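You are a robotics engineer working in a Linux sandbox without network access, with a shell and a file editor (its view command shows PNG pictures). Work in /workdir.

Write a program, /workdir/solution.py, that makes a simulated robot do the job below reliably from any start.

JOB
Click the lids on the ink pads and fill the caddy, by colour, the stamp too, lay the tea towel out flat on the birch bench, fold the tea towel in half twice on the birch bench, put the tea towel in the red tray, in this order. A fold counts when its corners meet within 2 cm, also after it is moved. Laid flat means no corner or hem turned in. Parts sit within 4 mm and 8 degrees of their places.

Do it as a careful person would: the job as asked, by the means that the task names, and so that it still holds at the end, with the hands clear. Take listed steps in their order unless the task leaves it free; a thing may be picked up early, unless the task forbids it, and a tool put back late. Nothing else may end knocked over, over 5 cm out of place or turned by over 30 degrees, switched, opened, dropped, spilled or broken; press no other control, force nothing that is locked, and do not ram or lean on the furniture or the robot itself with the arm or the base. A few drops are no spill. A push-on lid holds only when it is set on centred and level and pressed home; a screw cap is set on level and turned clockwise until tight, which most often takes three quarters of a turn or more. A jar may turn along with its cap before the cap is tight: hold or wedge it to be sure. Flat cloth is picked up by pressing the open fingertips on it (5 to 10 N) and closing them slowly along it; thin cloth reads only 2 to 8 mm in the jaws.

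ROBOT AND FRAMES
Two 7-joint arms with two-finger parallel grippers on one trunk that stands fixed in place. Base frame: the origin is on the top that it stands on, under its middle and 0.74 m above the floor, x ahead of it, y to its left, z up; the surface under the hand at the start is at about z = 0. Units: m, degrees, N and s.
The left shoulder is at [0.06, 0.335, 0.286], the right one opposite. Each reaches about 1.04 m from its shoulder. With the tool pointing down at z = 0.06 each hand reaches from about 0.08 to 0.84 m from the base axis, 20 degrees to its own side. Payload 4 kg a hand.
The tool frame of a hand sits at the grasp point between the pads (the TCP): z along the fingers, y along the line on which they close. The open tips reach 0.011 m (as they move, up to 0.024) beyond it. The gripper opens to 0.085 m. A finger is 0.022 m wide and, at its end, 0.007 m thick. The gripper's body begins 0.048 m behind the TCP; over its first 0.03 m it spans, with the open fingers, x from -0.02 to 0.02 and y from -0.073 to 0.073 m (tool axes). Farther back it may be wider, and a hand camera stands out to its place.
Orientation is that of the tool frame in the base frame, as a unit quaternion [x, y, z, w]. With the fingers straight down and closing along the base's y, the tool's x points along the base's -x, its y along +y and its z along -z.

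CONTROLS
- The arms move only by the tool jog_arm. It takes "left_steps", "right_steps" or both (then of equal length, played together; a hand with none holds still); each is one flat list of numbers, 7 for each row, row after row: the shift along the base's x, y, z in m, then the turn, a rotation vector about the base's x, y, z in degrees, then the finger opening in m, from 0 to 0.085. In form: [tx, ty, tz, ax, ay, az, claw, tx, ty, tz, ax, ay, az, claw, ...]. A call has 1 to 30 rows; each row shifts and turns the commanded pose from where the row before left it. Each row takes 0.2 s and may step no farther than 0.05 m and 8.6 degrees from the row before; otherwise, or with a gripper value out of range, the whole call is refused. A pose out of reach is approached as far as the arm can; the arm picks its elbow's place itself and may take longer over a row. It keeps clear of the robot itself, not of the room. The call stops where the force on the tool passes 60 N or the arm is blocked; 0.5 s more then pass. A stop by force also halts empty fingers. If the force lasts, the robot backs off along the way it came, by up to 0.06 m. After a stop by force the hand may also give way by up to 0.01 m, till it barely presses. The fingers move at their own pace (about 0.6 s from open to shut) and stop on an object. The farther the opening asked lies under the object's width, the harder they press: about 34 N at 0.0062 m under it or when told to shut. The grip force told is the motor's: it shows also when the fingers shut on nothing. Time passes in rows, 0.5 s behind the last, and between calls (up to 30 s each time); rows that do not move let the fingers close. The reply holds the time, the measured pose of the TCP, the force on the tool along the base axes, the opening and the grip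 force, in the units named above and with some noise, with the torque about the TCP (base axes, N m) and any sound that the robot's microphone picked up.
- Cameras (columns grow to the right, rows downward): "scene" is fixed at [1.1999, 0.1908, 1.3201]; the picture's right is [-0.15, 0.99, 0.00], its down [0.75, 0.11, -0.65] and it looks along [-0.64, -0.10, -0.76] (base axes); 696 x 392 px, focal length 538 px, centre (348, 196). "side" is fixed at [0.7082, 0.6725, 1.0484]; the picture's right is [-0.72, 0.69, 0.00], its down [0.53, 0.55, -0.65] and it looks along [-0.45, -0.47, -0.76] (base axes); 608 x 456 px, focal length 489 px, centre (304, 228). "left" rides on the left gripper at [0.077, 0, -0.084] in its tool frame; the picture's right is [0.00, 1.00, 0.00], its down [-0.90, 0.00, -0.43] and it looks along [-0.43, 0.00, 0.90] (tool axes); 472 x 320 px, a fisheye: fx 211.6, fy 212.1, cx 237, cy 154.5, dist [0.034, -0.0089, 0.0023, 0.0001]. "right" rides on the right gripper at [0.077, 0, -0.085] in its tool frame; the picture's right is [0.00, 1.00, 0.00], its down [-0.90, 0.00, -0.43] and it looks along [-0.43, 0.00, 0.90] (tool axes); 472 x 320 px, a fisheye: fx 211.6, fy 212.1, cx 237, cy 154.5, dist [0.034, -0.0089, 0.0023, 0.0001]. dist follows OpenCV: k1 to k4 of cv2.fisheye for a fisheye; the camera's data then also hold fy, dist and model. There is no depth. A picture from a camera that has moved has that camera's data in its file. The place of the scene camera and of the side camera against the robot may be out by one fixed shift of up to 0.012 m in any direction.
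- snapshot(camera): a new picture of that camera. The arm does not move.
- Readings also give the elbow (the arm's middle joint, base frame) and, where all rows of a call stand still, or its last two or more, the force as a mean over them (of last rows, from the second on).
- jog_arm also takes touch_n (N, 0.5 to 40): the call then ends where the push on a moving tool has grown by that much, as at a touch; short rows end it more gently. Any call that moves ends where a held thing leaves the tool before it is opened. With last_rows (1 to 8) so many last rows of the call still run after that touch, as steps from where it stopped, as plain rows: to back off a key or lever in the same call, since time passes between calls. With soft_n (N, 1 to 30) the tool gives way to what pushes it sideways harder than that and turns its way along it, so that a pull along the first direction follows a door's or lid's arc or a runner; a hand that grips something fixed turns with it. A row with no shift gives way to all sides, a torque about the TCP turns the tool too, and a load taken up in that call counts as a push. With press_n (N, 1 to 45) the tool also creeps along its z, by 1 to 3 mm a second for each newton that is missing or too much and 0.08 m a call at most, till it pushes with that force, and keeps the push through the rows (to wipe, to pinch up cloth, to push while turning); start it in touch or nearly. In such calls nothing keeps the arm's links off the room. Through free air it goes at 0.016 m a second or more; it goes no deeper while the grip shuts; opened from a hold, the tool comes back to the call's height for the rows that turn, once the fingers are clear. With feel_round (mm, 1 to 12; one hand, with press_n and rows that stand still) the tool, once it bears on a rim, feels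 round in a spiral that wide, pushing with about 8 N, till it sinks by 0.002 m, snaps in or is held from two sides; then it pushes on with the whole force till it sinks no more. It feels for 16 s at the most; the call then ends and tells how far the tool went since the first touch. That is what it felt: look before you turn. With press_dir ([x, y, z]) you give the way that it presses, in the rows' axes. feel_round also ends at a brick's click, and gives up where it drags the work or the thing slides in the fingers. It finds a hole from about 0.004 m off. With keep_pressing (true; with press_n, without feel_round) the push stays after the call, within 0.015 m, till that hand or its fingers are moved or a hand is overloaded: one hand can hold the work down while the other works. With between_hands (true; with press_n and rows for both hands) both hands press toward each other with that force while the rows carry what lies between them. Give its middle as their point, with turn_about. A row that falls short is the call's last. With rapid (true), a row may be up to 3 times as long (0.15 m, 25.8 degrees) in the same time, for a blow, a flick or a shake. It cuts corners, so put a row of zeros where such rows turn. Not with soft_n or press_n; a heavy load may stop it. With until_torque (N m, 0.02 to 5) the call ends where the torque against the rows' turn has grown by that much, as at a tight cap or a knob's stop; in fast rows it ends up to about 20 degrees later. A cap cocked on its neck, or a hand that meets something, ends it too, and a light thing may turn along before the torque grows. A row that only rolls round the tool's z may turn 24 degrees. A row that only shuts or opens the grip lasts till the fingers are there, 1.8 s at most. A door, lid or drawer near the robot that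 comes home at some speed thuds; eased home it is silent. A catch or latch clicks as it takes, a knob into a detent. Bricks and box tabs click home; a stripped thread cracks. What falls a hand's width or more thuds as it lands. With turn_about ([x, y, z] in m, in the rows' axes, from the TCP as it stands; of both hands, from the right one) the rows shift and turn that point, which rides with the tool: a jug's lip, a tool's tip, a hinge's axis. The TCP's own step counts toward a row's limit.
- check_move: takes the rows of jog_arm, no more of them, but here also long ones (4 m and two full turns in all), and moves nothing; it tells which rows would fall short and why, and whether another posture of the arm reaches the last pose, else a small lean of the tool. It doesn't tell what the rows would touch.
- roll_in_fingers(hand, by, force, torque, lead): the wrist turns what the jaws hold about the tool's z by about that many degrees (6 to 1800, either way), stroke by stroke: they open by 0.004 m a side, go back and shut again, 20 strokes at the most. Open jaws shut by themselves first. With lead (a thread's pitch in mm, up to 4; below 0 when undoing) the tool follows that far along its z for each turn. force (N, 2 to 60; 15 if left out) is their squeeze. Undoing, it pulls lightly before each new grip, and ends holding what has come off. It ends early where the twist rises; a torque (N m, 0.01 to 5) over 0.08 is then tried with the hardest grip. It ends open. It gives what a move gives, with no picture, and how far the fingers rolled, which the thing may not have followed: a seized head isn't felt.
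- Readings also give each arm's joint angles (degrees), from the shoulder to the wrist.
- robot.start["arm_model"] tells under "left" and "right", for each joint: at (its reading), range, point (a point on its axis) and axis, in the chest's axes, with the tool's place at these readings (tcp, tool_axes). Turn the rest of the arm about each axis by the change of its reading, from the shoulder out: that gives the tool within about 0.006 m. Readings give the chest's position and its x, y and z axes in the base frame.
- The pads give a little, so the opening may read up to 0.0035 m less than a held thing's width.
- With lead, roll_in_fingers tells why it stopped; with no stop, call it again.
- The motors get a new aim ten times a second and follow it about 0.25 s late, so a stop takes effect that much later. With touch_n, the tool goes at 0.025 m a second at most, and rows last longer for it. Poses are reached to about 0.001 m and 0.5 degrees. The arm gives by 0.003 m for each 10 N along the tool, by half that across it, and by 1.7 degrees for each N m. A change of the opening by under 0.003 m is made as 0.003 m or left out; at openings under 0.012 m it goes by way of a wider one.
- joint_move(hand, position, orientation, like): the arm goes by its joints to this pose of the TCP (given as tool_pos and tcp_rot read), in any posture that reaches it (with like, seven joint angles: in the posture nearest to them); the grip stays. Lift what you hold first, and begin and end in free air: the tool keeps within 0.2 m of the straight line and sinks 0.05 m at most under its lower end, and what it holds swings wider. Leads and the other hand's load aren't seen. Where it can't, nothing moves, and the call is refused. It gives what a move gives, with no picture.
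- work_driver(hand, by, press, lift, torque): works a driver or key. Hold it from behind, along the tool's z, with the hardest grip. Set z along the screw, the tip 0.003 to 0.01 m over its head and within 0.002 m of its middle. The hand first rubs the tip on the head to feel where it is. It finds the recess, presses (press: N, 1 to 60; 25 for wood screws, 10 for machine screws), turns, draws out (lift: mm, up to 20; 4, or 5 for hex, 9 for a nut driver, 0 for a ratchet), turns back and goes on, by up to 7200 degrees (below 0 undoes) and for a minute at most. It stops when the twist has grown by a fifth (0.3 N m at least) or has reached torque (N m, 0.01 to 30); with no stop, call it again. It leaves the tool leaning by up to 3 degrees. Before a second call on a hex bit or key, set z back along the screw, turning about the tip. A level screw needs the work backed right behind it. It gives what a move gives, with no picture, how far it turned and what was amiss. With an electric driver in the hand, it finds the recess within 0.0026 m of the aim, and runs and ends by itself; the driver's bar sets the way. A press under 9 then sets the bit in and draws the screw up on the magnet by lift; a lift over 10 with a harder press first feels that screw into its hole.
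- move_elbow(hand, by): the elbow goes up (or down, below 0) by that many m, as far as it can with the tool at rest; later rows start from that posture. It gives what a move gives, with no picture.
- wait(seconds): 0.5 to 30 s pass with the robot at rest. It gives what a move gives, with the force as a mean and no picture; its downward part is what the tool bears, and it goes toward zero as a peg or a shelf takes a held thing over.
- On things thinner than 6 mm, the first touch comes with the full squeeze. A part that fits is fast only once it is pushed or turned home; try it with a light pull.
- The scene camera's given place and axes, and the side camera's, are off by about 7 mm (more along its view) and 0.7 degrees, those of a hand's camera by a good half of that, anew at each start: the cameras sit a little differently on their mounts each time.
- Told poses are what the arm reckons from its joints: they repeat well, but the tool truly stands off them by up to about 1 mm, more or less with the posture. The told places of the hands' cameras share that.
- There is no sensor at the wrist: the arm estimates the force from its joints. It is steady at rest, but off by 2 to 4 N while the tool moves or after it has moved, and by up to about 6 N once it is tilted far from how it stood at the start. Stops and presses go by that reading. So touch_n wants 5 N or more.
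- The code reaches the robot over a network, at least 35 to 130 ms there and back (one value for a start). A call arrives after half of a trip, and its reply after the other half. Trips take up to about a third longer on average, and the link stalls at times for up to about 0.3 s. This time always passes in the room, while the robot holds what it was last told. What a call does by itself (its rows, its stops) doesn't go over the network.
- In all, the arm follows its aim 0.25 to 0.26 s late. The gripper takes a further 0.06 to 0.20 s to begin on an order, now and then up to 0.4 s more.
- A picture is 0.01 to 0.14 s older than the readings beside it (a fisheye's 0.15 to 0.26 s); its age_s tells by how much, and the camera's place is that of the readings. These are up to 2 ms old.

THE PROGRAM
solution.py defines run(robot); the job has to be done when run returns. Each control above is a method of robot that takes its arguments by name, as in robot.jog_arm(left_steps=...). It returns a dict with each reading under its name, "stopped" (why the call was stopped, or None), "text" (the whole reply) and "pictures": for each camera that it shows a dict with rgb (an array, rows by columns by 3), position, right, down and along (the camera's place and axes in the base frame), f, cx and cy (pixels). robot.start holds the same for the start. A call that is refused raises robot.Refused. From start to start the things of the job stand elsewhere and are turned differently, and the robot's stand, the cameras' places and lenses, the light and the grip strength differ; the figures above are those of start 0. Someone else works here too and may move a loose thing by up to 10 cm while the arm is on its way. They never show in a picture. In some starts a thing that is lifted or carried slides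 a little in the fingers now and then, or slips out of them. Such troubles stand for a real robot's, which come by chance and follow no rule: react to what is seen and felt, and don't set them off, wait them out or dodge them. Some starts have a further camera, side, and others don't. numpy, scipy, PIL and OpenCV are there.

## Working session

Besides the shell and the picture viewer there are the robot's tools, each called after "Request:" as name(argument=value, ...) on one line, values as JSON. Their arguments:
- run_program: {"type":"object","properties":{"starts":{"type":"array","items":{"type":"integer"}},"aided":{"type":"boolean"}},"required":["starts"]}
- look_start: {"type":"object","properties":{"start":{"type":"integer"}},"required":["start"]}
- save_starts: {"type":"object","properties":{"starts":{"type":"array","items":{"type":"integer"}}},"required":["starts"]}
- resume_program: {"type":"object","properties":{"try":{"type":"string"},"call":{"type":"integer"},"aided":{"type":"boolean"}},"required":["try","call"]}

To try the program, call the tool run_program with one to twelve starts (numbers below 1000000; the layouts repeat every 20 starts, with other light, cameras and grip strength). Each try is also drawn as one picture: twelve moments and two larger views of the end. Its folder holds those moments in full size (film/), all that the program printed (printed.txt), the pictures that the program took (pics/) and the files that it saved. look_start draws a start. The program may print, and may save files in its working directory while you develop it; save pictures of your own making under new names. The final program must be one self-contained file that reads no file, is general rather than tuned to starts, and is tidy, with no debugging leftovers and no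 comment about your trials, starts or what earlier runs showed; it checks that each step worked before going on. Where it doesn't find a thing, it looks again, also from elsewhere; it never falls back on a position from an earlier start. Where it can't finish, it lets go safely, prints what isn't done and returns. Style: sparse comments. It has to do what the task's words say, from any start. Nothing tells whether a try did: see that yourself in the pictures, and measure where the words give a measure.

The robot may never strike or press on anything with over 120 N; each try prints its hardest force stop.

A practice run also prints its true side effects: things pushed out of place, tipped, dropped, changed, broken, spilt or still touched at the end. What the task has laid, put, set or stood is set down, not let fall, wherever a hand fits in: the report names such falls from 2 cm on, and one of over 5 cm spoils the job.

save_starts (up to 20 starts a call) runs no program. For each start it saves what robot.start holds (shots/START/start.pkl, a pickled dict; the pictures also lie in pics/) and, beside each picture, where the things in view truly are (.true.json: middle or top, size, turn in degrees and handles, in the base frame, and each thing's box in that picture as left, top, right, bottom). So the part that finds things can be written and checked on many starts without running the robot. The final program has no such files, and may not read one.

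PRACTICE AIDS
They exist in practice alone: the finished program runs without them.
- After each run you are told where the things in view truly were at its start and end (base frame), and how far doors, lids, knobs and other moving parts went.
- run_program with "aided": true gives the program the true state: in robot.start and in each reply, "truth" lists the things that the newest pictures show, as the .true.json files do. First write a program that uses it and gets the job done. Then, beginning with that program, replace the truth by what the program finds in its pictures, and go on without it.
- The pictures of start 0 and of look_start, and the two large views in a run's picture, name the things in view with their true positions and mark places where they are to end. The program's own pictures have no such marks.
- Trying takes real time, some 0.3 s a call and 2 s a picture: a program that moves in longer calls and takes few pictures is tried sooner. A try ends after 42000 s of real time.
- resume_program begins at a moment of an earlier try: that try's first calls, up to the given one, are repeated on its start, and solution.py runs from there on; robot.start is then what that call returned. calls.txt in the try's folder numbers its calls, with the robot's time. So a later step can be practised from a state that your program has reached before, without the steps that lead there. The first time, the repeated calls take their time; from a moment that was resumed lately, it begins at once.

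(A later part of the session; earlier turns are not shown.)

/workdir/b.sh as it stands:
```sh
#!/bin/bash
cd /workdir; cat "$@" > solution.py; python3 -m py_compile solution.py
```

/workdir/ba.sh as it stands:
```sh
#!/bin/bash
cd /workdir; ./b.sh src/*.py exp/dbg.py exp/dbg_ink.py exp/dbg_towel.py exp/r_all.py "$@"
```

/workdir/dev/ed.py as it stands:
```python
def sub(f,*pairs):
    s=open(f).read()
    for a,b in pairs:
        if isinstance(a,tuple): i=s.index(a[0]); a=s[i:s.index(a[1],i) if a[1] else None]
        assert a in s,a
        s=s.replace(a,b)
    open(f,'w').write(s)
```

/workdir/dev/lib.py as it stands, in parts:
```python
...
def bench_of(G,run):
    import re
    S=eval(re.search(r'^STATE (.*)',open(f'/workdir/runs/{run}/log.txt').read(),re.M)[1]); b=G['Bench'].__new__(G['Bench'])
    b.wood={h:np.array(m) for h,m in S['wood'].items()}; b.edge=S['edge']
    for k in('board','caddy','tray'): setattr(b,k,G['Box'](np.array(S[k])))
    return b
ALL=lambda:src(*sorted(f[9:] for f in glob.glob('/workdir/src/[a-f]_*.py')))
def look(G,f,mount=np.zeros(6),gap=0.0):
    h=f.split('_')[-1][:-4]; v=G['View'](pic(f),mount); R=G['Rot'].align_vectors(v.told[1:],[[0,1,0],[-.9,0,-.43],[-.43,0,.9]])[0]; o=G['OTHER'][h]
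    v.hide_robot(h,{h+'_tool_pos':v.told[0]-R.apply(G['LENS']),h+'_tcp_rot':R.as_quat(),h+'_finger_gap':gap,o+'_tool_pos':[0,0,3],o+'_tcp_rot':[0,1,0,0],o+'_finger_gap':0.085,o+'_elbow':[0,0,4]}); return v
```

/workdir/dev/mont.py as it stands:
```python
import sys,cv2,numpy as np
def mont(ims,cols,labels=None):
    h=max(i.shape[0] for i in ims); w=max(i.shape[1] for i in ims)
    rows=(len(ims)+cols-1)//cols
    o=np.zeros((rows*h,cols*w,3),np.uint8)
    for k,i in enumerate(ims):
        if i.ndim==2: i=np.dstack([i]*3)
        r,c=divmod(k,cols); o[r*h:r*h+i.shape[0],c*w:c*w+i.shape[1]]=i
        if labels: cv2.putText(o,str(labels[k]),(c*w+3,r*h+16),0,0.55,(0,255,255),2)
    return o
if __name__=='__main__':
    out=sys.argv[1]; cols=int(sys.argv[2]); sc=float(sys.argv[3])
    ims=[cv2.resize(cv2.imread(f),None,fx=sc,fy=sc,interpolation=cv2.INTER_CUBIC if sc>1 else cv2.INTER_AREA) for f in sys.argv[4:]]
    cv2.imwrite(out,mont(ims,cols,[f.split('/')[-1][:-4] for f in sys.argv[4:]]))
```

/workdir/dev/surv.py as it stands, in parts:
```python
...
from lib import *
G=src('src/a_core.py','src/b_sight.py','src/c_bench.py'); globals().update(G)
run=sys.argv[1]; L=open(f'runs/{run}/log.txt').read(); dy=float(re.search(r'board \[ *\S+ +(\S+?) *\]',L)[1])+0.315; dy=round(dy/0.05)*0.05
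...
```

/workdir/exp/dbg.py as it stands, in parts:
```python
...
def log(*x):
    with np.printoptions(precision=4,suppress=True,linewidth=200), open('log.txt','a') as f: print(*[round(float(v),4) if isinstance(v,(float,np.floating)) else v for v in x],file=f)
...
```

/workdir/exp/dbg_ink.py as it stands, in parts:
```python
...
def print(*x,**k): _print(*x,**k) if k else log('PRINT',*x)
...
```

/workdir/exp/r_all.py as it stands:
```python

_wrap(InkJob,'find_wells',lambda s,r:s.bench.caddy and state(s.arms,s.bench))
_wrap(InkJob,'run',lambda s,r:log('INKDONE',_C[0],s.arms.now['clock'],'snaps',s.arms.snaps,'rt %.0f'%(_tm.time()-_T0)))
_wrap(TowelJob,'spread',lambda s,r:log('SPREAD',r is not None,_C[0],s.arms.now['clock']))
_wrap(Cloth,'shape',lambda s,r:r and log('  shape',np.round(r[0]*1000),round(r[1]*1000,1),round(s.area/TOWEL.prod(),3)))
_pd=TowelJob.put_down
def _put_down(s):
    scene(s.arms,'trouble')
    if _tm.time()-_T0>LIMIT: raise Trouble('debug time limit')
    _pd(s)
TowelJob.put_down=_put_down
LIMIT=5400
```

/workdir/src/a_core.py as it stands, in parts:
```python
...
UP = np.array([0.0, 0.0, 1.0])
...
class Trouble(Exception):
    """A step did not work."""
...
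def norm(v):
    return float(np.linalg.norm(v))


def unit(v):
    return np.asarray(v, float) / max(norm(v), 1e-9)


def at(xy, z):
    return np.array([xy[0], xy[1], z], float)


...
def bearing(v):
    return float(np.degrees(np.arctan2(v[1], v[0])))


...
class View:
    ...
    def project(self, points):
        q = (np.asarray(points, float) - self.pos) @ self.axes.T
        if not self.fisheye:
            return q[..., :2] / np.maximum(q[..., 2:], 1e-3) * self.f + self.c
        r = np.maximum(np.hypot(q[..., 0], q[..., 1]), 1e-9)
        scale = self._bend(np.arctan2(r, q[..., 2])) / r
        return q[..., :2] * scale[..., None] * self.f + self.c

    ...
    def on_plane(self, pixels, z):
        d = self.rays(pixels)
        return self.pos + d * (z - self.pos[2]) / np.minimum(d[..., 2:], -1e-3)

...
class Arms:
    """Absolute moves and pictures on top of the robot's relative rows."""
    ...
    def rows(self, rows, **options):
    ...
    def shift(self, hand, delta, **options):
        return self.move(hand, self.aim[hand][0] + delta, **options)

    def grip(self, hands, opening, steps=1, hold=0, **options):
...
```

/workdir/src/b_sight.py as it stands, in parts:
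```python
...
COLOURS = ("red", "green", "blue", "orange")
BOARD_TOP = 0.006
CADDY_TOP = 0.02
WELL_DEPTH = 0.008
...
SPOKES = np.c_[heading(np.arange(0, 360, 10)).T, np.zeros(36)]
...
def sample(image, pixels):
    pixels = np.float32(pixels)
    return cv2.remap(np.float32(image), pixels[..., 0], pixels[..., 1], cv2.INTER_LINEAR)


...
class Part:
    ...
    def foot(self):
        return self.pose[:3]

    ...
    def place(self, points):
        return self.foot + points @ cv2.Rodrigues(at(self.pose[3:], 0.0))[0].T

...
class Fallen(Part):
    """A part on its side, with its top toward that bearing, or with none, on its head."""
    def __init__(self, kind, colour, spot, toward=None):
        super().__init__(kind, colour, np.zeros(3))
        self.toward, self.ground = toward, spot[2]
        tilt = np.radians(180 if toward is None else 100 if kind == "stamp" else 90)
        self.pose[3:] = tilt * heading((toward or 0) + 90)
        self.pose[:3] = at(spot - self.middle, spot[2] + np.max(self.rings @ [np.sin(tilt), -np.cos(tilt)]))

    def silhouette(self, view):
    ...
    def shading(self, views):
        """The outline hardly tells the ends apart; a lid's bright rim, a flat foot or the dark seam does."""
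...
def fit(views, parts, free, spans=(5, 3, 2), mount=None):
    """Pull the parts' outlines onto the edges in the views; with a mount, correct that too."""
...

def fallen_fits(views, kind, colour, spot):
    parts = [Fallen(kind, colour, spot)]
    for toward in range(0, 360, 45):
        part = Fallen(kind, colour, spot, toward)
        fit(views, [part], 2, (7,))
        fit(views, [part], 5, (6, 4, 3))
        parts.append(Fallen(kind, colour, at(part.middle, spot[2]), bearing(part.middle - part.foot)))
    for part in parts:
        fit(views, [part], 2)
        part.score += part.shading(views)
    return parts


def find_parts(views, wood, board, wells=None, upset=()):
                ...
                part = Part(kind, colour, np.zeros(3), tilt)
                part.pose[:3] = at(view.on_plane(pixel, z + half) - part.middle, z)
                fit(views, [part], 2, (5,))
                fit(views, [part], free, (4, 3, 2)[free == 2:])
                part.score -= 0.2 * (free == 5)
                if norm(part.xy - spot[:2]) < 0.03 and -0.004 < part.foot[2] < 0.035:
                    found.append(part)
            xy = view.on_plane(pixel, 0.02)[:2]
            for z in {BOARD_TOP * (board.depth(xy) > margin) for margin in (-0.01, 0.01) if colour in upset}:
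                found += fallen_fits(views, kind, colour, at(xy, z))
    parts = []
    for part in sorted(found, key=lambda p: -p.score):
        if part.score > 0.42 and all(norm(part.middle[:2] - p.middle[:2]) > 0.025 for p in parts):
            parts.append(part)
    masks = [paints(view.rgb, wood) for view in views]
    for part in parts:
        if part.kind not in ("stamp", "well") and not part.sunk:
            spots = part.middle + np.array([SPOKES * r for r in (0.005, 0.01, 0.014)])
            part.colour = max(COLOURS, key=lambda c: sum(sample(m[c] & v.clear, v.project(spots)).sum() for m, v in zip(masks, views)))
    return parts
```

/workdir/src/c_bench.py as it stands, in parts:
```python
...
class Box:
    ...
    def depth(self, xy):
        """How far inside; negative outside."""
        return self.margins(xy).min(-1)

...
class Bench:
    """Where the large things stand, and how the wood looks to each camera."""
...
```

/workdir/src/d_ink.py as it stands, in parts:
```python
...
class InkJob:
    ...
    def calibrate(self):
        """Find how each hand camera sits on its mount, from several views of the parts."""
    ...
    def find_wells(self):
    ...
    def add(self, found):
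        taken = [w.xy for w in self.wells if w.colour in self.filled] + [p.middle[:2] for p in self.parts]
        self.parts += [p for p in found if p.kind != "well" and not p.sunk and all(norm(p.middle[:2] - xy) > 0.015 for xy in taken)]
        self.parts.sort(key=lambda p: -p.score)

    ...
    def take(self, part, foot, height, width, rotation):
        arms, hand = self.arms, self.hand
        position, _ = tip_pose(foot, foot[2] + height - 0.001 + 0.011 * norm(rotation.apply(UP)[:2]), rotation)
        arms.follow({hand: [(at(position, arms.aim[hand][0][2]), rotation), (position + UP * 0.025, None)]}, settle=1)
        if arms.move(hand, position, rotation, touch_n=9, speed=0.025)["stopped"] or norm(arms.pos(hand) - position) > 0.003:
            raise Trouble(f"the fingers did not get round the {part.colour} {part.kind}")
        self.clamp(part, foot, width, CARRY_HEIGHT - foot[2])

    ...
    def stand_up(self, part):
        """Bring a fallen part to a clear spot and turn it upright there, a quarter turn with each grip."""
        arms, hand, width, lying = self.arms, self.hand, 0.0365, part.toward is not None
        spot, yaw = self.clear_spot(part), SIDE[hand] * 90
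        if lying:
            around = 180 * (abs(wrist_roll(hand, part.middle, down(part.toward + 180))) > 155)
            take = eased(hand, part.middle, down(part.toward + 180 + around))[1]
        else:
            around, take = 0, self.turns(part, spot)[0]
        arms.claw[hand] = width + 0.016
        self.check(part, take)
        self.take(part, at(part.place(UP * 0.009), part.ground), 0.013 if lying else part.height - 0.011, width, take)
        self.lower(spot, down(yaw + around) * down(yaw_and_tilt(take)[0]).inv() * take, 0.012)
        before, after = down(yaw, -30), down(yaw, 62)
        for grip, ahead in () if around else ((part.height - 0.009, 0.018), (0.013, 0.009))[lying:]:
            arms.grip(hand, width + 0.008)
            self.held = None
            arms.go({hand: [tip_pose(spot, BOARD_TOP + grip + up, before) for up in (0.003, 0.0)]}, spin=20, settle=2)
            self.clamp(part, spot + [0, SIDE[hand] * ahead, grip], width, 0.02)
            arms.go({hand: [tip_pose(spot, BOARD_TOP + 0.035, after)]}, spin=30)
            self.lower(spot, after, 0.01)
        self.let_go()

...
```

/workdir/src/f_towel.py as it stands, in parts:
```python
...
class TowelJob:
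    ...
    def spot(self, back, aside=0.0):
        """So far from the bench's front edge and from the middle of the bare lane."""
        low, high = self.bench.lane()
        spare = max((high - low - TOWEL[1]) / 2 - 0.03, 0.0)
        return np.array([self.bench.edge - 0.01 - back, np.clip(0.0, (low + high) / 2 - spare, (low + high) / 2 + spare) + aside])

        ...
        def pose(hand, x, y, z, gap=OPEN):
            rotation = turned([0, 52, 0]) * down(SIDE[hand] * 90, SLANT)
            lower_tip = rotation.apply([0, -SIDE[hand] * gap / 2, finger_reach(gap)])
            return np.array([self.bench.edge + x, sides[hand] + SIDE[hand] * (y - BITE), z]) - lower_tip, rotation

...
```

View /workdir/tmp/a.png

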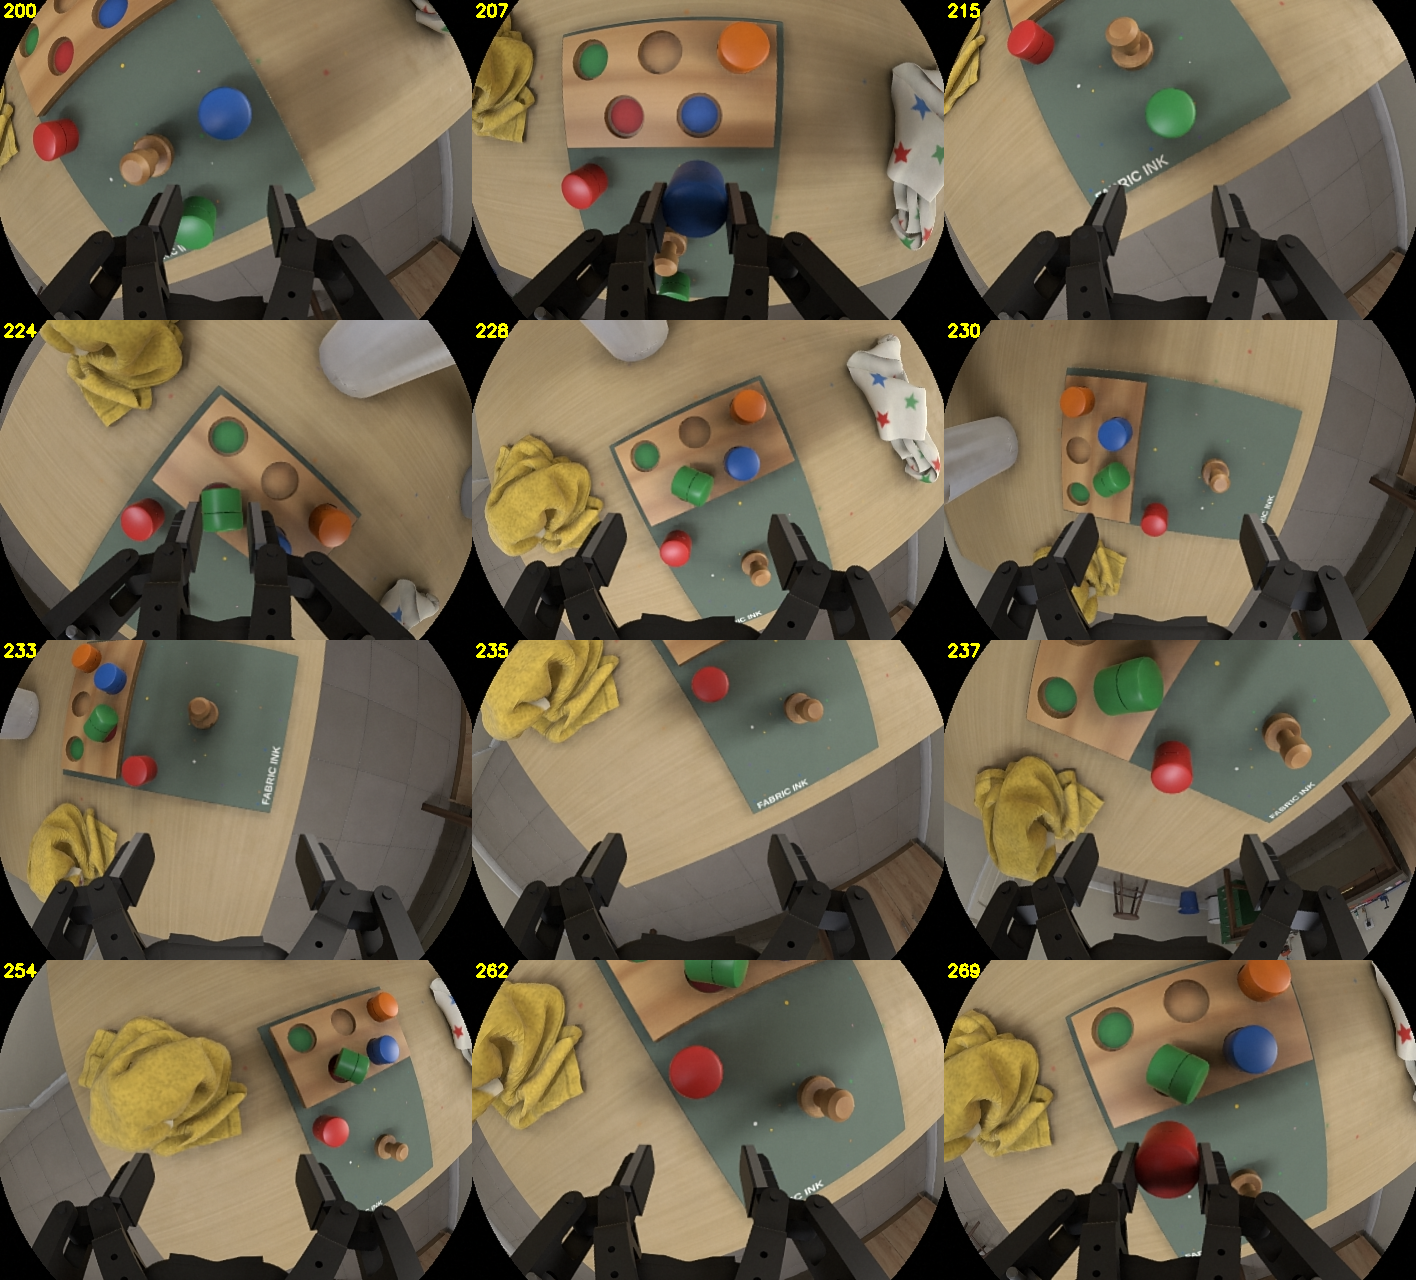

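```bash
cd /workdir && cat exp/drop.py exp/dbg_ink.py; python3 - <<'E'
import sys; sys.path.insert(0,'dev')
from ed import sub
sub('src/b_sight.py',
('''        self.pose[:3] = at(spot - self.middle, spot[2] + np.max(self.rings @ [np.sin(tilt), -np.cos(tilt)]))
''','''        self.pose[:3] = at(spot - self.middle, spot[2] - self.ground)

    @property
    def ground(self):
        """The height of its lowest point."""
        tilt = norm(self.pose[3:])
        return self.foot[2] - np.max(self.rings @ [abs(np.sin(tilt)), -np.cos(tilt)])

    @property
    def toward(self):
        return bearing(self.middle - self.foot) if norm(self.tilt) < 150 else None
'''),
('        self.toward, self.ground = toward, spot[2]\n',''),
('''        fit(views, [part], 2)
        part.score += part.shading(views)
    return parts
''','''        fit(views, [part], 5 if perched else 2)
        part.score += part.shading(views) - 0.1 * perched
    return [p for p in parts if norm(p.tilt) > 35 and abs(p.ground - spot[2]) < 0.013]
'''),
('''    parts = [Fallen(kind, colour, spot)]
''','''    """On the caddy a part may dip into a well at any slant; elsewhere it rests flat."""
    parts, perched = [Fallen(kind, colour, spot)], spot[2] > BOARD_TOP
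'''),
('parts.append(Fallen(kind, colour, at(part.middle, spot[2]), bearing(part.middle - part.foot)))','parts.append(part if perched else Fallen(kind, colour, at(part.middle, spot[2]), bearing(part.middle - part.foot)))'),
('''            for z in {BOARD_TOP * (board.depth(xy) > margin) for margin in (-0.01, 0.01) if colour in upset}:
''','''            grounds = {BOARD_TOP * (board.depth(xy) > margin) for margin in (-0.01, 0.01)}
            for z in grounds if colour in upset else ():
'''),
('''                found += fallen_fits(views, kind, colour, at(xy, z))
''','''                found += fallen_fits(views, kind, colour, at(xy, z))
            xy = view.on_plane(pixel, 0.035)[:2]
            if colour in upset and any(norm(xy - w.xy) < 0.045 for w in wells or ()):
                found += fallen_fits(views, kind, colour, at(xy, CADDY_TOP - WELL_DEPTH / 2))
'''))
E
cat > dev/perch.py <<'E'
import sys,os,re,time; sys.path.insert(0,'dev')
from lib import *
G=ALL(); r='069_start118'; b=bench_of(G,r)
S=eval(re.search(r'^STATE (.*)',open(f'runs/{r}/log.txt').read(),re.M)[1])
def V(ns): return [look(G,f,np.array(S['mount']['right']),0.085) for n in ns for f in glob.glob(f'runs/{r}/pics/{n}_*.png')]
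W=[G['Part']('well',c,[x,y,0.02]) for c,x,y in (('red',.286,-.348),('blue',.286,-.282),('green',.2315,-.3815),('orange',.2315,-.2485),('plain',.2315,-.315))]
for ns in ([228,230,233,235],[278,280,282,285],[328,330,332,334],[377,379,381,383],[432,434,436,438]):
    v=V(ns); t=time.time(); P=G['find_parts'](v,b.wood['right'],b.board,W,{'green'})
    print(round(time.time()-t,1),[(p.kind[:3],p.colour[0],(p.middle*1000).round().astype(int).tolist(),round(np.linalg.norm(p.tilt)),round(getattr(p,'toward',0) or 0),round(float(p.score),2)) for p in P])
E
python3 dev/perch.py
```

```text
_rng=np.random.default_rng(); _DROPPED=set(); _travel=InkJob.travel
def _drop_travel(s,position,rotation):
    if s.held and not isinstance(s.held[0],Fallen):
        key=(s.held[0].kind,s.held[0].colour)
        if key not in _DROPPED:
            _DROPPED.add(key)
            if _rng.random()<0.55:
                a,h=s.arms,s.hand; p=a.aim[h][0]; d=(position-p)*[1,1,0]; a.shift(h,d*_rng.random()*0.6+UP*0.02*_rng.random())
                st=unit(d)*0.03; w=s.held[2]
                a.rows({h:[np.r_[st,0,0,0,w+0.002]]*3}); a.grip(h,w-0.009,hold=1); log('DROP',key,_C[0])
    _travel(s,position,rotation)
InkJob.travel=_drop_travel
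def run(robot):
    a=Arms(robot); b=Bench(a); i=InkJob(a,b); i.calibrate(); i.find_wells()
    try: i.run(); log('RESULT ok')
    except Trouble as e: log('RESULT',e)

_print=print
def print(*x,**k): _print(*x,**k) if k else log('PRINT',*x)
def _near(a,xy,names=('round ink pad','ink pad lid','star stamp')):
    return [(t['name'][-3:],(np.round((np.array(t['centre'])[:2]-xy[:2])*1000,1)).tolist(),t['foot_top_z'],t['tilt']) for t in a.now.get('truth',[]) if t['name'] in names and norm(np.array(t['centre'])[:2]-xy[:2])<0.02]
def _wrap(cls,name,after):
    f=getattr(cls,name)
    def g(self,*x,**k):
        r=None
        try: r=f(self,*x,**k); return r
        finally: after(self,r,*x)
    setattr(cls,name,g)
_fit=fit; _LAST=[]
def fit(views,parts,*x):
    r=_fit(views,parts,*x); _LAST.append(parts[0]); del _LAST[:-5]; return r
_wrap(InkJob,'calibrate',lambda s,r:log('mount',{h:np.round(m,4).tolist() for h,m in s.arms.mount.items()},'board',s.bench.board.centre,s.bench.board.half,'edge',s.bench.edge,'tray',s.bench.tray and (s.bench.tray.centre,s.bench.tray.half),s.bench.wood))
_wrap(InkJob,'find_wells',lambda s,r:log('wells',[(w.colour[0],np.round(w.xy*1000,1).tolist(),round(w.score,2)) for w in s.wells]))
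_wrap(InkJob,'survey',lambda s,r:log('SURVEY',_C[0],s.arms.now['clock'],' '.join(_nm(p)+'*'*int(s.on_edge(p)) for p in s.parts),''.join(c[0] for c in s.filled),[(t['name'][-3:],t['centre'],t['tilt']) for t in s.arms.now.get('truth',[]) if t.get('tilt',0)>25] or ''))
_wrap(InkJob,'inspect',lambda s,r,p:log('INSPECT',_C[0],_nm(p),[_nm(q) for q in s.parts if norm(q.middle-p.middle)<0.025],[(x[0],x[3]) for x in _near(s.arms,p.middle)]))
_wrap(InkJob,'stand_up',lambda s,r,p:log('STOOD',_C[0],_nm(p)))
def _nm(p): return '%s.%s%s:%.2f'%(p.colour[0],p.kind,'' if not isinstance(p,Fallen) else '^' if p.toward is None else '>%d'%p.toward,p.score)
_wrap(InkJob,'check',lambda s,r,p,rot:log(' check',p.colour,p.kind,'%.2f'%p.score,_near(s.arms,p.xy)))
_wrap(InkJob,'check_hold',lambda s,r,v:s.held and log('  hold %.2f'%_LAST[-1].score,np.round((_LAST[-1].xy-s.held_foot()[:2])*1000,1),_near(s.arms,s.held_foot())[:1]))
_wrap(InkJob,'lower',lambda s,r,f,*x:s.held and log('  lower',np.round((s.held_foot()-f)*1000,1),s.arms.force(s.hand),s.arms.gap(s.hand)))
_wrap(InkJob,'press',lambda s,r,f,*x:log('  press',f,s.held_foot() if s.held else s.arms.pos(s.hand),s.arms.force(s.hand)))
4.4 [('wel', 'g', [232, -381, 20], 0, 0, 1.01), ('wel', 'p', [232, -315, 20], 0, 0, 0.91), ('cap', 'o', [233, -249, 30], 0, 0, 0.91), ('cap', 'b', [286, -282, 30], 0, 0, 0.84), ('cap', 'r', [350, -396, 24], 0, 0, 0.84), ('sta', 'p', [419, -315, 31], 0, 0, 0.83), ('cap', 'g', [288, -341, 33], 68, 49, 0.82)]
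4.2 [('cap', 'o', [232, -249, 30], 0, 0, 1.01), ('wel', 'g', [232, -381, 20], 0, 0, 1.0), ('wel', 'p', [232, -316, 20], 0, 0, 0.89), ('cap', 'r', [354, -401, 24], 0, 0, 0.87), ('sta', 'p', [419, -315, 31], 0, 0, 0.85), ('cap', 'b', [285, -282, 30], 0, 0, 0.82), ('cap', 'g', [287, -341, 33], 76, 42, 0.79)]
4.1 [('wel', 'g', [232, -381, 20], 0, 0, 1.01), ('cap', 'o', [232, -250, 30], 0, 0, 0.98), ('wel', 'p', [232, -315, 20], 0, 0, 0.88), ('cap', 'r', [354, -401, 24], 0, 0, 0.87), ('sta', 'p', [419, -316, 31], 0, 0, 0.85), ('cap', 'b', [286, -283, 30], 0, 0, 0.77), ('cap', 'g', [285, -343, 32], 104, -137, 0.7)]
4.3 [('wel', 'g', [232, -381, 20], 0, 0, 1.02), ('cap', 'b', [286, -282, 30], 0, 0, 0.99), ('wel', 'p', [232, -316, 20], 0, 0, 0.93), ('sta', 'p', [419, -316, 31], 0, 0, 0.87), ('cap', 'r', [354, -401, 24], 0, 0, 0.85), ('cap', 'o', [233, -249, 30], 0, 0, 0.85), ('cap', 'g', [288, -342, 33], 71, 45, 0.83)]
4.0 [('cap', 'o', [233, -249, 30], 0, 0, 1.0), ('wel', 'g', [232, -381, 20], 0, 0, 0.95), ('cap', 'r', [354, -402, 24], 0, 0, 0.88), ('sta', 'p', [419, -316, 31], 0, 0, 0.86), ('wel', 'p', [232, -315, 20], 0, 0, 0.81), ('cap', 'b', [285, -283, 30], 0, 0, 0.76), ('cap', 'g', [285, -344, 30], 117, -137, 0.67)]
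```

```bash
cd /workdir && python3 - <<'E'
import sys; sys.path.insert(0,'dev')
from ed import sub
sub('src/d_ink.py',
('''        self.take(part, at(part.place(UP * 0.009), part.ground), 0.013 if lying else part.height - 0.011, width, take)
''','''        collar, perched = part.place(UP * 0.009), on_caddy(part.middle, self.wells)
        self.take(part, at(collar, part.ground), collar[2] - part.ground - (0.005 if lying else 0.002), width, take)
'''),
('in () if around else','in () if around or perched else'))
sub('src/b_sight.py',
(('            grounds = {','    parts = []\n    for part in sorted'),'''            rests = [at(xy, z) for z in {BOARD_TOP * (board.depth(xy) > margin) for margin in (-0.01, 0.01)}]
            if on_caddy(view.on_plane(pixel, 0.035), wells or ()):
                rests.append(at(view.on_plane(pixel, 0.035), CADDY_TOP - WELL_DEPTH / 2))
            for rest in rests if colour in upset else ():
                found += fallen_fits(views, kind, colour, rest)
'''),
('def fallen_fits(','''def on_caddy(spot, wells):
    return any(norm(spot[:2] - well.xy) < 0.045 for well in wells)


def fallen_fits('''),
(('        if part.kind not in ("stamp", "well") and not part.sunk:',None),'''        if part.kind not in ("stamp", "well"):
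            spots = part.middle + np.array([SPOKES * r for r in (0.005, 0.01, 0.014)])
            colour = max(COLOURS, key=lambda c: sum(sample(m[c] & v.clear, v.project(spots)).sum() for m, v in zip(masks, views)))
            if colour != part.colour and (colour in upset or not part.sunk):
                part.colour, part.sunk = colour, 0.0
    return parts
'''))
E
cat > exp/drop2.py <<'E'

_rng=np.random.default_rng(); _DROPPED=set(); _travel=InkJob.travel
def _drop_travel(s,position,rotation):
    if s.held and not isinstance(s.held[0],Fallen) and s.held[0].kind in('capped','stamp'):
        key=(s.held[0].kind,s.held[0].colour)
        if key not in _DROPPED:
            _DROPPED.add(key)
            if _rng.random()<0.7:
                a,h=s.arms,s.hand; p=a.aim[h][0]; free=[w for w in s.wells if w.colour not in s.filled]
                goal=free[_rng.integers(len(free))].xy+_rng.normal(size=2)*0.012; d=at(goal-p[:2],0); st=unit(d)*0.02; w=s.held[2]
                a.shift(h,d-2*st+UP*0.015*_rng.random())
                a.rows({h:[np.r_[st,0,0,0,w+0.002]]*3}); a.grip(h,w-0.009,hold=1); log('DROP',key,_C[0])
    _travel(s,position,rotation)
InkJob.travel=_drop_travel
_sv=InkJob.survey
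def _survey(s):
    if s.surveys>17: raise Trouble('too many surveys')
    _sv(s)
InkJob.survey=_survey
def run(robot):
    a=Arms(robot); b=Bench(a); i=InkJob(a,b); i.calibrate(); i.find_wells()
    try: i.run(); log('RESULT ok')
    except Trouble as e: log('RESULT',e)
E
python3 dev/perch.py | cut -c1-50,280-; ./ba.sh exp/drop2.py
```

```text
4.1 [('wel', 'g', [232, -381, 20], 0, 0, 1.01), ('8, -341, 33], 68, 49, 0.82)]
4.6 [('cap', 'o', [232, -249, 30], 0, 0, 1.01), (', -341, 33], 76, 42, 0.79)]
4.3 [('wel', 'g', [232, -381, 20], 0, 0, 1.01), ('5, -343, 32], 104, -137, 0.7)]
4.3 [('wel', 'g', [232, -381, 20], 0, 0, 1.02), ('8, -342, 33], 71, 45, 0.83)]
4.2 [('cap', 'o', [233, -249, 30], 0, 0, 1.0), ('w, -344, 30], 117, -137, 0.67)]
```

Request:
run_program(starts=[60,61,62,63,64,65], aided=true)

```text
start 60: the program ran to its end; ended at 3876 s after 1474 calls; force stops 0; side effects: none; picture: runs/070_start60/film.png
truly, at the start (base frame, m): round ink pad middle [0.352, -0.387, 0.02], turned 90.0 degrees; round ink pad middle [0.413, -0.222, 0.02], turned -4.0 degrees; round ink pad middle [0.511, -0.285, 0.02], turned -10.0 degrees; round ink pad middle [0.349, -0.221, 0.02], turned -154.0 degrees; star stamp middle [0.41, -0.331, 0.031], turned 76.0 degrees; ink pad lid middle [0.472, -0.229, 0.014], turned 96.0 degrees; ink pad lid middle [0.418, -0.428, 0.014], turned -73.0 degrees; ink pad lid middle [0.352, -0.315, 0.014], turned -90.0 degrees; ink pad lid middle [0.523, -0.5, 0.008], turned -140.0 degrees; tea towel middle [0.275, 0.039, 0.023], its own corners [[0.381, 0.094, 0.001], [0.293, 0.033, 0.001], [0.182, 0.112, 0.001], [0.245, 0.072, 0.019]], 17% lying open; birch bench top [0.165, 0.03, 0.0], turned 90.0 degrees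; towel tray top [0.301, 0.362, 0.004], turned 81.0 degrees; red tray middle [0.301, 0.362, 0.018], turned 81.0 degrees; ink board middle [0.36, -0.315, 0.003], turned 90.0 degrees; ink caddy middle [0.258, -0.315, 0.013], turned 90.0 degrees
truly, at the end (base frame, m): round ink pad middle [0.236, -0.308, 0.035], turned -98.0 degrees; round ink pad middle [0.271, -0.248, 0.034], turned -5.0 degrees; round ink pad middle [0.231, -0.381, 0.026], turned 65.0 degrees; round ink pad middle [0.295, -0.276, 0.034], turned -152.0 degrees; star stamp middle [0.409, -0.235, 0.031], turned 49.0 degrees; ink pad lid middle [0.229, -0.319, 0.031], turned -115.0 degrees; ink pad lid middle [0.271, -0.248, 0.048], turned -12.0 degrees; ink pad lid middle [0.231, -0.381, 0.04], turned -32.0 degrees; ink pad lid middle [0.295, -0.276, 0.048], turned -137.0 degrees; tea towel middle [0.275, 0.039, 0.023], its own corners [[0.381, 0.094, 0.001], [0.293, 0.033, 0.001], [0.182, 0.112, 0.001], [0.245, 0.072, 0.019]], 17% lying open; birch bench top [0.165, 0.03, 0.0], turned 90.0 degrees; towel tray top [0.301, 0.362, 0.004], turned 81.0 degrees; ink board middle [0.36, -0.315, 0.003], turned 90.0 degrees; ink caddy middle [0.258, -0.315, 0.013], turned 90.0 degrees; red tray middle [0.301, 0.362, 0.018], turned 81.0 degrees; yellow t-shirt middle [0.209, -0.57, 0.032], its own corners (two of the hem, then the upper outer ends) [[0.205, -0.491, 0.001], [0.213, -0.563, 0.001], [0.111, -0.619, 0.001], [0.286, -0.515, 0.001]], the middle of its top edge [0.187, -0.654, 0.005], 20% lying open

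start 61: the program ran to its end; ended at 3320 s after 1363 calls; force stops 3, the hardest at 64 N; side effects: none; picture: runs/070_start61/film.png
truly, at the start (base frame, m): round ink pad middle [0.352, -0.387, 0.02], turned 90.0 degrees; round ink pad middle [0.418, -0.243, 0.02], turned 90.0 degrees; round ink pad middle [0.477, -0.273, 0.02], turned -159.0 degrees; round ink pad middle [0.36, -0.199, 0.019], turned -11.0 degrees; star stamp middle [0.418, -0.315, 0.031], turned 90.0 degrees; ink pad lid middle [0.478, -0.195, 0.012], turned -179.0 degrees; ink pad lid middle [0.419, -0.434, 0.012], turned 88.0 degrees; ink pad lid middle [0.352, -0.315, 0.014], turned -90.0 degrees; ink pad lid middle [0.504, -0.419, 0.014], turned -65.0 degrees; tea towel middle [0.296, 0.057, 0.016], its own corners [[0.386, 0.12, 0.001], [0.315, 0.056, 0.001], [0.2, 0.095, 0.002], [0.343, -0.049, 0.001]], 24% lying open; birch bench top [0.165, 0.03, 0.0], turned 90.0 degrees; towel tray top [0.386, 0.328, 0.004], turned 87.0 degrees; red tray middle [0.386, 0.328, 0.018], turned 87.0 degrees; ink board middle [0.36, -0.315, 0.003], turned 90.0 degrees; ink caddy middle [0.258, -0.315, 0.013], turned 90.0 degrees
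truly, at the end (base frame, m): round ink pad middle [0.296, -0.294, 0.034], turned 86.0 degrees; round ink pad middle [0.481, -0.272, 0.02], turned -93.0 degrees; round ink pad middle [0.357, 0.005, 0.018], turned 90.0 degrees; round ink pad middle [0.287, -0.345, 0.034], turned -104.0 degrees; star stamp middle [0.476, -0.403, 0.022], turned -22.0 degrees; ink pad lid middle [0.296, -0.294, 0.048], turned -118.0 degrees; ink pad lid middle [0.482, -0.272, 0.034], turned -36.0 degrees; ink pad lid middle [0.371, 0.005, 0.018], turned 90.0 degrees; ink pad lid middle [0.29, -0.358, 0.031], turned 0.0 degrees; tea towel middle [0.295, 0.057, 0.016], its own corners [[0.386, 0.12, 0.001], [0.315, 0.056, 0.001], [0.2, 0.095, 0.002], [0.342, -0.049, 0.001]], 24% lying open; birch bench top [0.165, 0.03, 0.0], turned 90.0 degrees; towel tray top [0.386, 0.328, 0.004], turned 87.0 degrees; ink board middle [0.361, -0.315, 0.003], turned 90.0 degrees; ink caddy middle [0.261, -0.316, 0.013], turned 90.0 degrees; red tray middle [0.386, 0.328, 0.018], turned 87.0 degrees; yellow t-shirt middle [0.209, -0.57, 0.032], its own corners (two of the hem, then the upper outer ends) [[0.205, -0.491, 0.001], [0.213, -0.563, 0.001], [0.111, -0.619, 0.001], [0.286, -0.515, 0.001]], the middle of its top edge [0.187, -0.654, 0.005], 20% lying open

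start 62: the program ran to its end; ended at 577 s after 307 calls; force stops 0; side effects: none; picture: runs/070_start62/film.png
truly, at the start (base frame, m): round ink pad middle [0.352, -0.387, 0.02], turned 90.0 degrees; round ink pad middle [0.399, -0.259, 0.02], turned 166.0 degrees; round ink pad middle [0.519, -0.329, 0.02], turned -109.0 degrees; round ink pad middle [0.352, -0.194, 0.018], turned -69.0 degrees; star stamp middle [0.418, -0.315, 0.031], turned 90.0 degrees; ink pad lid middle [0.484, -0.243, 0.014], turned -90.0 degrees; ink pad lid middle [0.418, -0.387, 0.014], turned -90.0 degrees; ink pad lid middle [0.352, -0.315, 0.014], turned -90.0 degrees; ink pad lid middle [0.501, -0.42, 0.014], turned -147.0 degrees; tea towel middle [0.257, -0.015, 0.017], its own corners [[0.37, 0.035, 0.001], [0.279, -0.015, 0.001], [0.189, 0.037, 0.001], [0.214, -0.103, 0.001]], 22% lying open; birch bench top [0.165, 0.03, 0.0], turned 90.0 degrees; towel tray top [0.37, 0.361, 0.004], turned 100.0 degrees; red tray middle [0.37, 0.361, 0.018], turned 100.0 degrees; ink board middle [0.36, -0.315, 0.003], turned 90.0 degrees; ink caddy middle [0.258, -0.315, 0.013], turned 90.0 degrees
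truly, at the end (base frame, m): round ink pad middle [0.286, -0.348, 0.026], turned 100.0 degrees; round ink pad middle [0.286, -0.283, 0.026], turned -164.0 degrees; round ink pad middle [0.231, -0.382, 0.026], turned -60.0 degrees; round ink pad middle [0.232, -0.248, 0.026], turned -63.0 degrees; star stamp middle [0.232, -0.315, 0.037], turned 90.0 degrees; ink pad lid middle [0.286, -0.348, 0.04], turned -80.0 degrees; ink pad lid middle [0.286, -0.283, 0.04], turned -60.0 degrees; ink pad lid middle [0.231, -0.382, 0.04], turned -31.0 degrees; ink pad lid middle [0.232, -0.248, 0.04], turned -97.0 degrees; tea towel middle [0.257, -0.015, 0.017], its own corners [[0.37, 0.035, 0.001], [0.279, -0.015, 0.001], [0.189, 0.037, 0.001], [0.214, -0.103, 0.001]], 22% lying open; birch bench top [0.165, 0.03, 0.0], turned 90.0 degrees; towel tray top [0.37, 0.361, 0.004], turned 100.0 degrees; red tray middle [0.37, 0.361, 0.018], turned 100.0 degrees; ink board middle [0.36, -0.315, 0.003], turned 90.0 degrees; ink caddy middle [0.258, -0.315, 0.013], turned 90.0 degrees; yellow t-shirt middle [0.209, -0.57, 0.032], its own corners (two of the hem, then the upper outer ends) [[0.205, -0.491, 0.001], [0.213, -0.563, 0.001], [0.111, -0.619, 0.001], [0.286, -0.515, 0.001]], the middle of its top edge [0.187, -0.654, 0.005], 20% lying open

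start 63: the program ran to its end; ended at 1501 s after 767 calls; force stops 0; side effects: none; picture: runs/070_start63/film.png
truly, at the start (base frame, m): round ink pad middle [0.361, -0.41, 0.02], turned 54.0 degrees; round ink pad middle [0.418, -0.243, 0.02], turned 90.0 degrees; round ink pad middle [0.484, -0.315, 0.02], turned 90.0 degrees; round ink pad middle [0.352, -0.243, 0.02], turned 90.0 degrees; star stamp middle [0.418, -0.315, 0.031], turned 90.0 degrees; ink pad lid middle [0.484, -0.243, 0.014], turned -90.0 degrees; ink pad lid middle [0.43, -0.414, 0.014], turned -100.0 degrees; ink pad lid middle [0.352, -0.315, 0.014], turned -90.0 degrees; ink pad lid middle [0.535, -0.378, 0.012], turned 59.0 degrees; tea towel middle [0.304, 0.066, 0.019], its own corners [[0.422, 0.099, 0.001], [0.322, 0.076, 0.003], [0.207, 0.156, 0.001], [0.288, -0.022, 0.026]], 18% lying open; birch bench top [0.165, 0.03, 0.0], turned 90.0 degrees; towel tray top [0.341, 0.373, 0.004], turned 104.0 degrees; red tray middle [0.341, 0.373, 0.018], turned 104.0 degrees; ink board middle [0.36, -0.315, 0.003], turned 90.0 degrees; ink caddy middle [0.258, -0.315, 0.013], turned 90.0 degrees
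truly, at the end (base frame, m): round ink pad middle [0.286, -0.349, 0.026], turned 72.0 degrees; round ink pad middle [0.286, -0.283, 0.026], turned 171.0 degrees; round ink pad middle [0.232, -0.381, 0.026], turned 160.0 degrees; round ink pad middle [0.232, -0.248, 0.026], turned 6.0 degrees; star stamp middle [0.215, -0.317, 0.031], turned 104.0 degrees; ink pad lid middle [0.286, -0.349, 0.04], turned -80.0 degrees; ink pad lid middle [0.286, -0.283, 0.04], turned -26.0 degrees; ink pad lid middle [0.232, -0.381, 0.04], turned -30.0 degrees; ink pad lid middle [0.232, -0.248, 0.04], turned -32.0 degrees; tea towel middle [0.304, 0.066, 0.019], its own corners [[0.422, 0.099, 0.001], [0.322, 0.076, 0.003], [0.207, 0.156, 0.001], [0.288, -0.022, 0.026]], 18% lying open; birch bench top [0.165, 0.03, 0.0], turned 90.0 degrees; towel tray top [0.341, 0.373, 0.004], turned 104.0 degrees; red tray middle [0.341, 0.373, 0.018], turned 104.0 degrees; yellow t-shirt middle [0.209, -0.57, 0.032], its own corners (two of the hem, then the upper outer ends) [[0.205, -0.491, 0.001], [0.213, -0.563, 0.001], [0.111, -0.619, 0.001], [0.286, -0.515, 0.001]], the middle of its top edge [0.187, -0.654, 0.005], 20% lying open; ink board middle [0.36, -0.315, 0.003], turned 90.0 degrees

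start 64: the program ran to its end; ended at 2662 s after 1054 calls; force stops 0; side effects: none; picture: runs/070_start64/film.png
truly, at the start (base frame, m): round ink pad middle [0.352, -0.437, 0.02], turned 90.0 degrees; round ink pad middle [0.418, -0.293, 0.02], turned 90.0 degrees; round ink pad middle [0.506, -0.357, 0.02], turned 63.0 degrees; round ink pad middle [0.352, -0.293, 0.02], turned 90.0 degrees; star stamp middle [0.418, -0.365, 0.031], turned 90.0 degrees; ink pad lid middle [0.47, -0.268, 0.014], turned 2.0 degrees; ink pad lid middle [0.418, -0.437, 0.014], turned -90.0 degrees; ink pad lid middle [0.352, -0.365, 0.014], turned -90.0 degrees; ink pad lid middle [0.474, -0.474, 0.014], turned 11.0 degrees; tea towel middle [0.389, 0.022, 0.02], its own corners [[0.504, 0.072, 0.001], [0.406, 0.023, 0.001], [0.284, 0.092, 0.001], [0.412, -0.066, 0.001]], 20% lying open; birch bench top [0.165, -0.02, 0.0], turned 90.0 degrees; towel tray top [0.37, 0.279, 0.004], turned 85.0 degrees; red tray middle [0.37, 0.279, 0.018], turned 85.0 degrees; ink board middle [0.36, -0.365, 0.003], turned 90.0 degrees; ink caddy middle [0.258, -0.365, 0.013], turned 90.0 degrees
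truly, at the end (base frame, m): round ink pad middle [0.312, -0.408, 0.026], turned 59.0 degrees; round ink pad middle [0.289, -0.381, 0.034], turned 97.0 degrees; round ink pad middle [0.126, -0.398, 0.018], turned 50.0 degrees; round ink pad middle [0.45, -0.364, 0.024], turned -2.0 degrees; star stamp middle [0.245, -0.372, 0.04], turned -168.0 degrees; ink pad lid middle [0.312, -0.408, 0.04], turned -49.0 degrees; ink pad lid middle [0.289, -0.381, 0.048], turned -63.0 degrees; ink pad lid middle [0.115, -0.389, 0.018], turned -130.0 degrees; ink pad lid middle [0.451, -0.35, 0.024], turned -2.0 degrees; tea towel middle [0.389, 0.022, 0.02], its own corners [[0.504, 0.072, 0.001], [0.406, 0.023, 0.001], [0.284, 0.092, 0.001], [0.412, -0.066, 0.001]], 20% lying open; birch bench top [0.165, -0.02, 0.0], turned 90.0 degrees; towel tray top [0.37, 0.279, 0.004], turned 85.0 degrees; ink board middle [0.36, -0.365, 0.003], turned 90.0 degrees; ink caddy middle [0.283, -0.376, 0.013], turned 92.0 degrees; red tray middle [0.37, 0.279, 0.018], turned 85.0 degrees; yellow t-shirt middle [0.209, -0.62, 0.032], its own corners (two of the hem, then the upper outer ends) [[0.205, -0.541, 0.001], [0.213, -0.613, 0.001], [0.111, -0.669, 0.001], [0.286, -0.565, 0.001]], the middle of its top edge [0.187, -0.704, 0.005], 20% lying open

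start 65: the program ran to its end; ended at 1715 s after 854 calls; force stops 0; side effects: none; picture: runs/070_start65/film.png
truly, at the start (base frame, m): round ink pad middle [0.353, -0.397, 0.02], turned -10.0 degrees; round ink pad middle [0.406, -0.208, 0.02], turned -21.0 degrees; round ink pad middle [0.514, -0.316, 0.02], turned 16.0 degrees; round ink pad middle [0.352, -0.243, 0.02], turned 90.0 degrees; star stamp middle [0.418, -0.315, 0.031], turned 90.0 degrees; ink pad lid middle [0.486, -0.201, 0.013], turned -2.0 degrees; ink pad lid middle [0.42, -0.405, 0.014], turned 95.0 degrees; ink pad lid middle [0.352, -0.315, 0.014], turned -90.0 degrees; ink pad lid middle [0.504, -0.378, 0.014], turned -47.0 degrees; tea towel middle [0.323, 0.068, 0.019], its own corners [[0.445, 0.093, 0.001], [0.35, 0.058, 0.002], [0.253, 0.14, 0.001], [0.273, 0.005, 0.024]], 21% lying open; birch bench top [0.165, 0.03, 0.0], turned 90.0 degrees; towel tray top [0.329, 0.324, 0.004], turned 85.0 degrees; red tray middle [0.329, 0.324, 0.018], turned 85.0 degrees; ink board middle [0.36, -0.315, 0.003], turned 90.0 degrees; ink caddy middle [0.258, -0.315, 0.013], turned 90.0 degrees
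truly, at the end (base frame, m): round ink pad middle [0.266, -0.331, 0.034], turned -11.0 degrees; round ink pad middle [0.285, -0.282, 0.026], turned 72.0 degrees; round ink pad middle [0.23, -0.381, 0.026], turned 67.0 degrees; round ink pad middle [0.23, -0.248, 0.026], turned 62.0 degrees; star stamp middle [0.127, -0.312, 0.016], turned -12.0 degrees; ink pad lid middle [0.266, -0.331, 0.048], turned 55.0 degrees; ink pad lid middle [0.285, -0.282, 0.04], turned 127.0 degrees; ink pad lid middle [0.23, -0.381, 0.04], turned -70.0 degrees; ink pad lid middle [0.23, -0.248, 0.04], turned -45.0 degrees; tea towel middle [0.323, 0.068, 0.019], its own corners [[0.445, 0.093, 0.001], [0.35, 0.058, 0.002], [0.253, 0.14, 0.001], [0.273, 0.005, 0.024]], 21% lying open; birch bench top [0.165, 0.03, 0.0], turned 90.0 degrees; towel tray top [0.329, 0.324, 0.004], turned 85.0 degrees; ink caddy middle [0.258, -0.314, 0.013], turned 90.0 degrees; ink board middle [0.36, -0.315, 0.003], turned 90.0 degrees; yellow t-shirt middle [0.209, -0.57, 0.032], its own corners (two of the hem, then the upper outer ends) [[0.205, -0.491, 0.001], [0.213, -0.563, 0.001], [0.111, -0.619, 0.001], [0.286, -0.515, 0.001]], the middle of its top edge [0.187, -0.654, 0.005], 20% lying open; red tray middle [0.329, 0.324, 0.018], turned 85.0 degrees
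```

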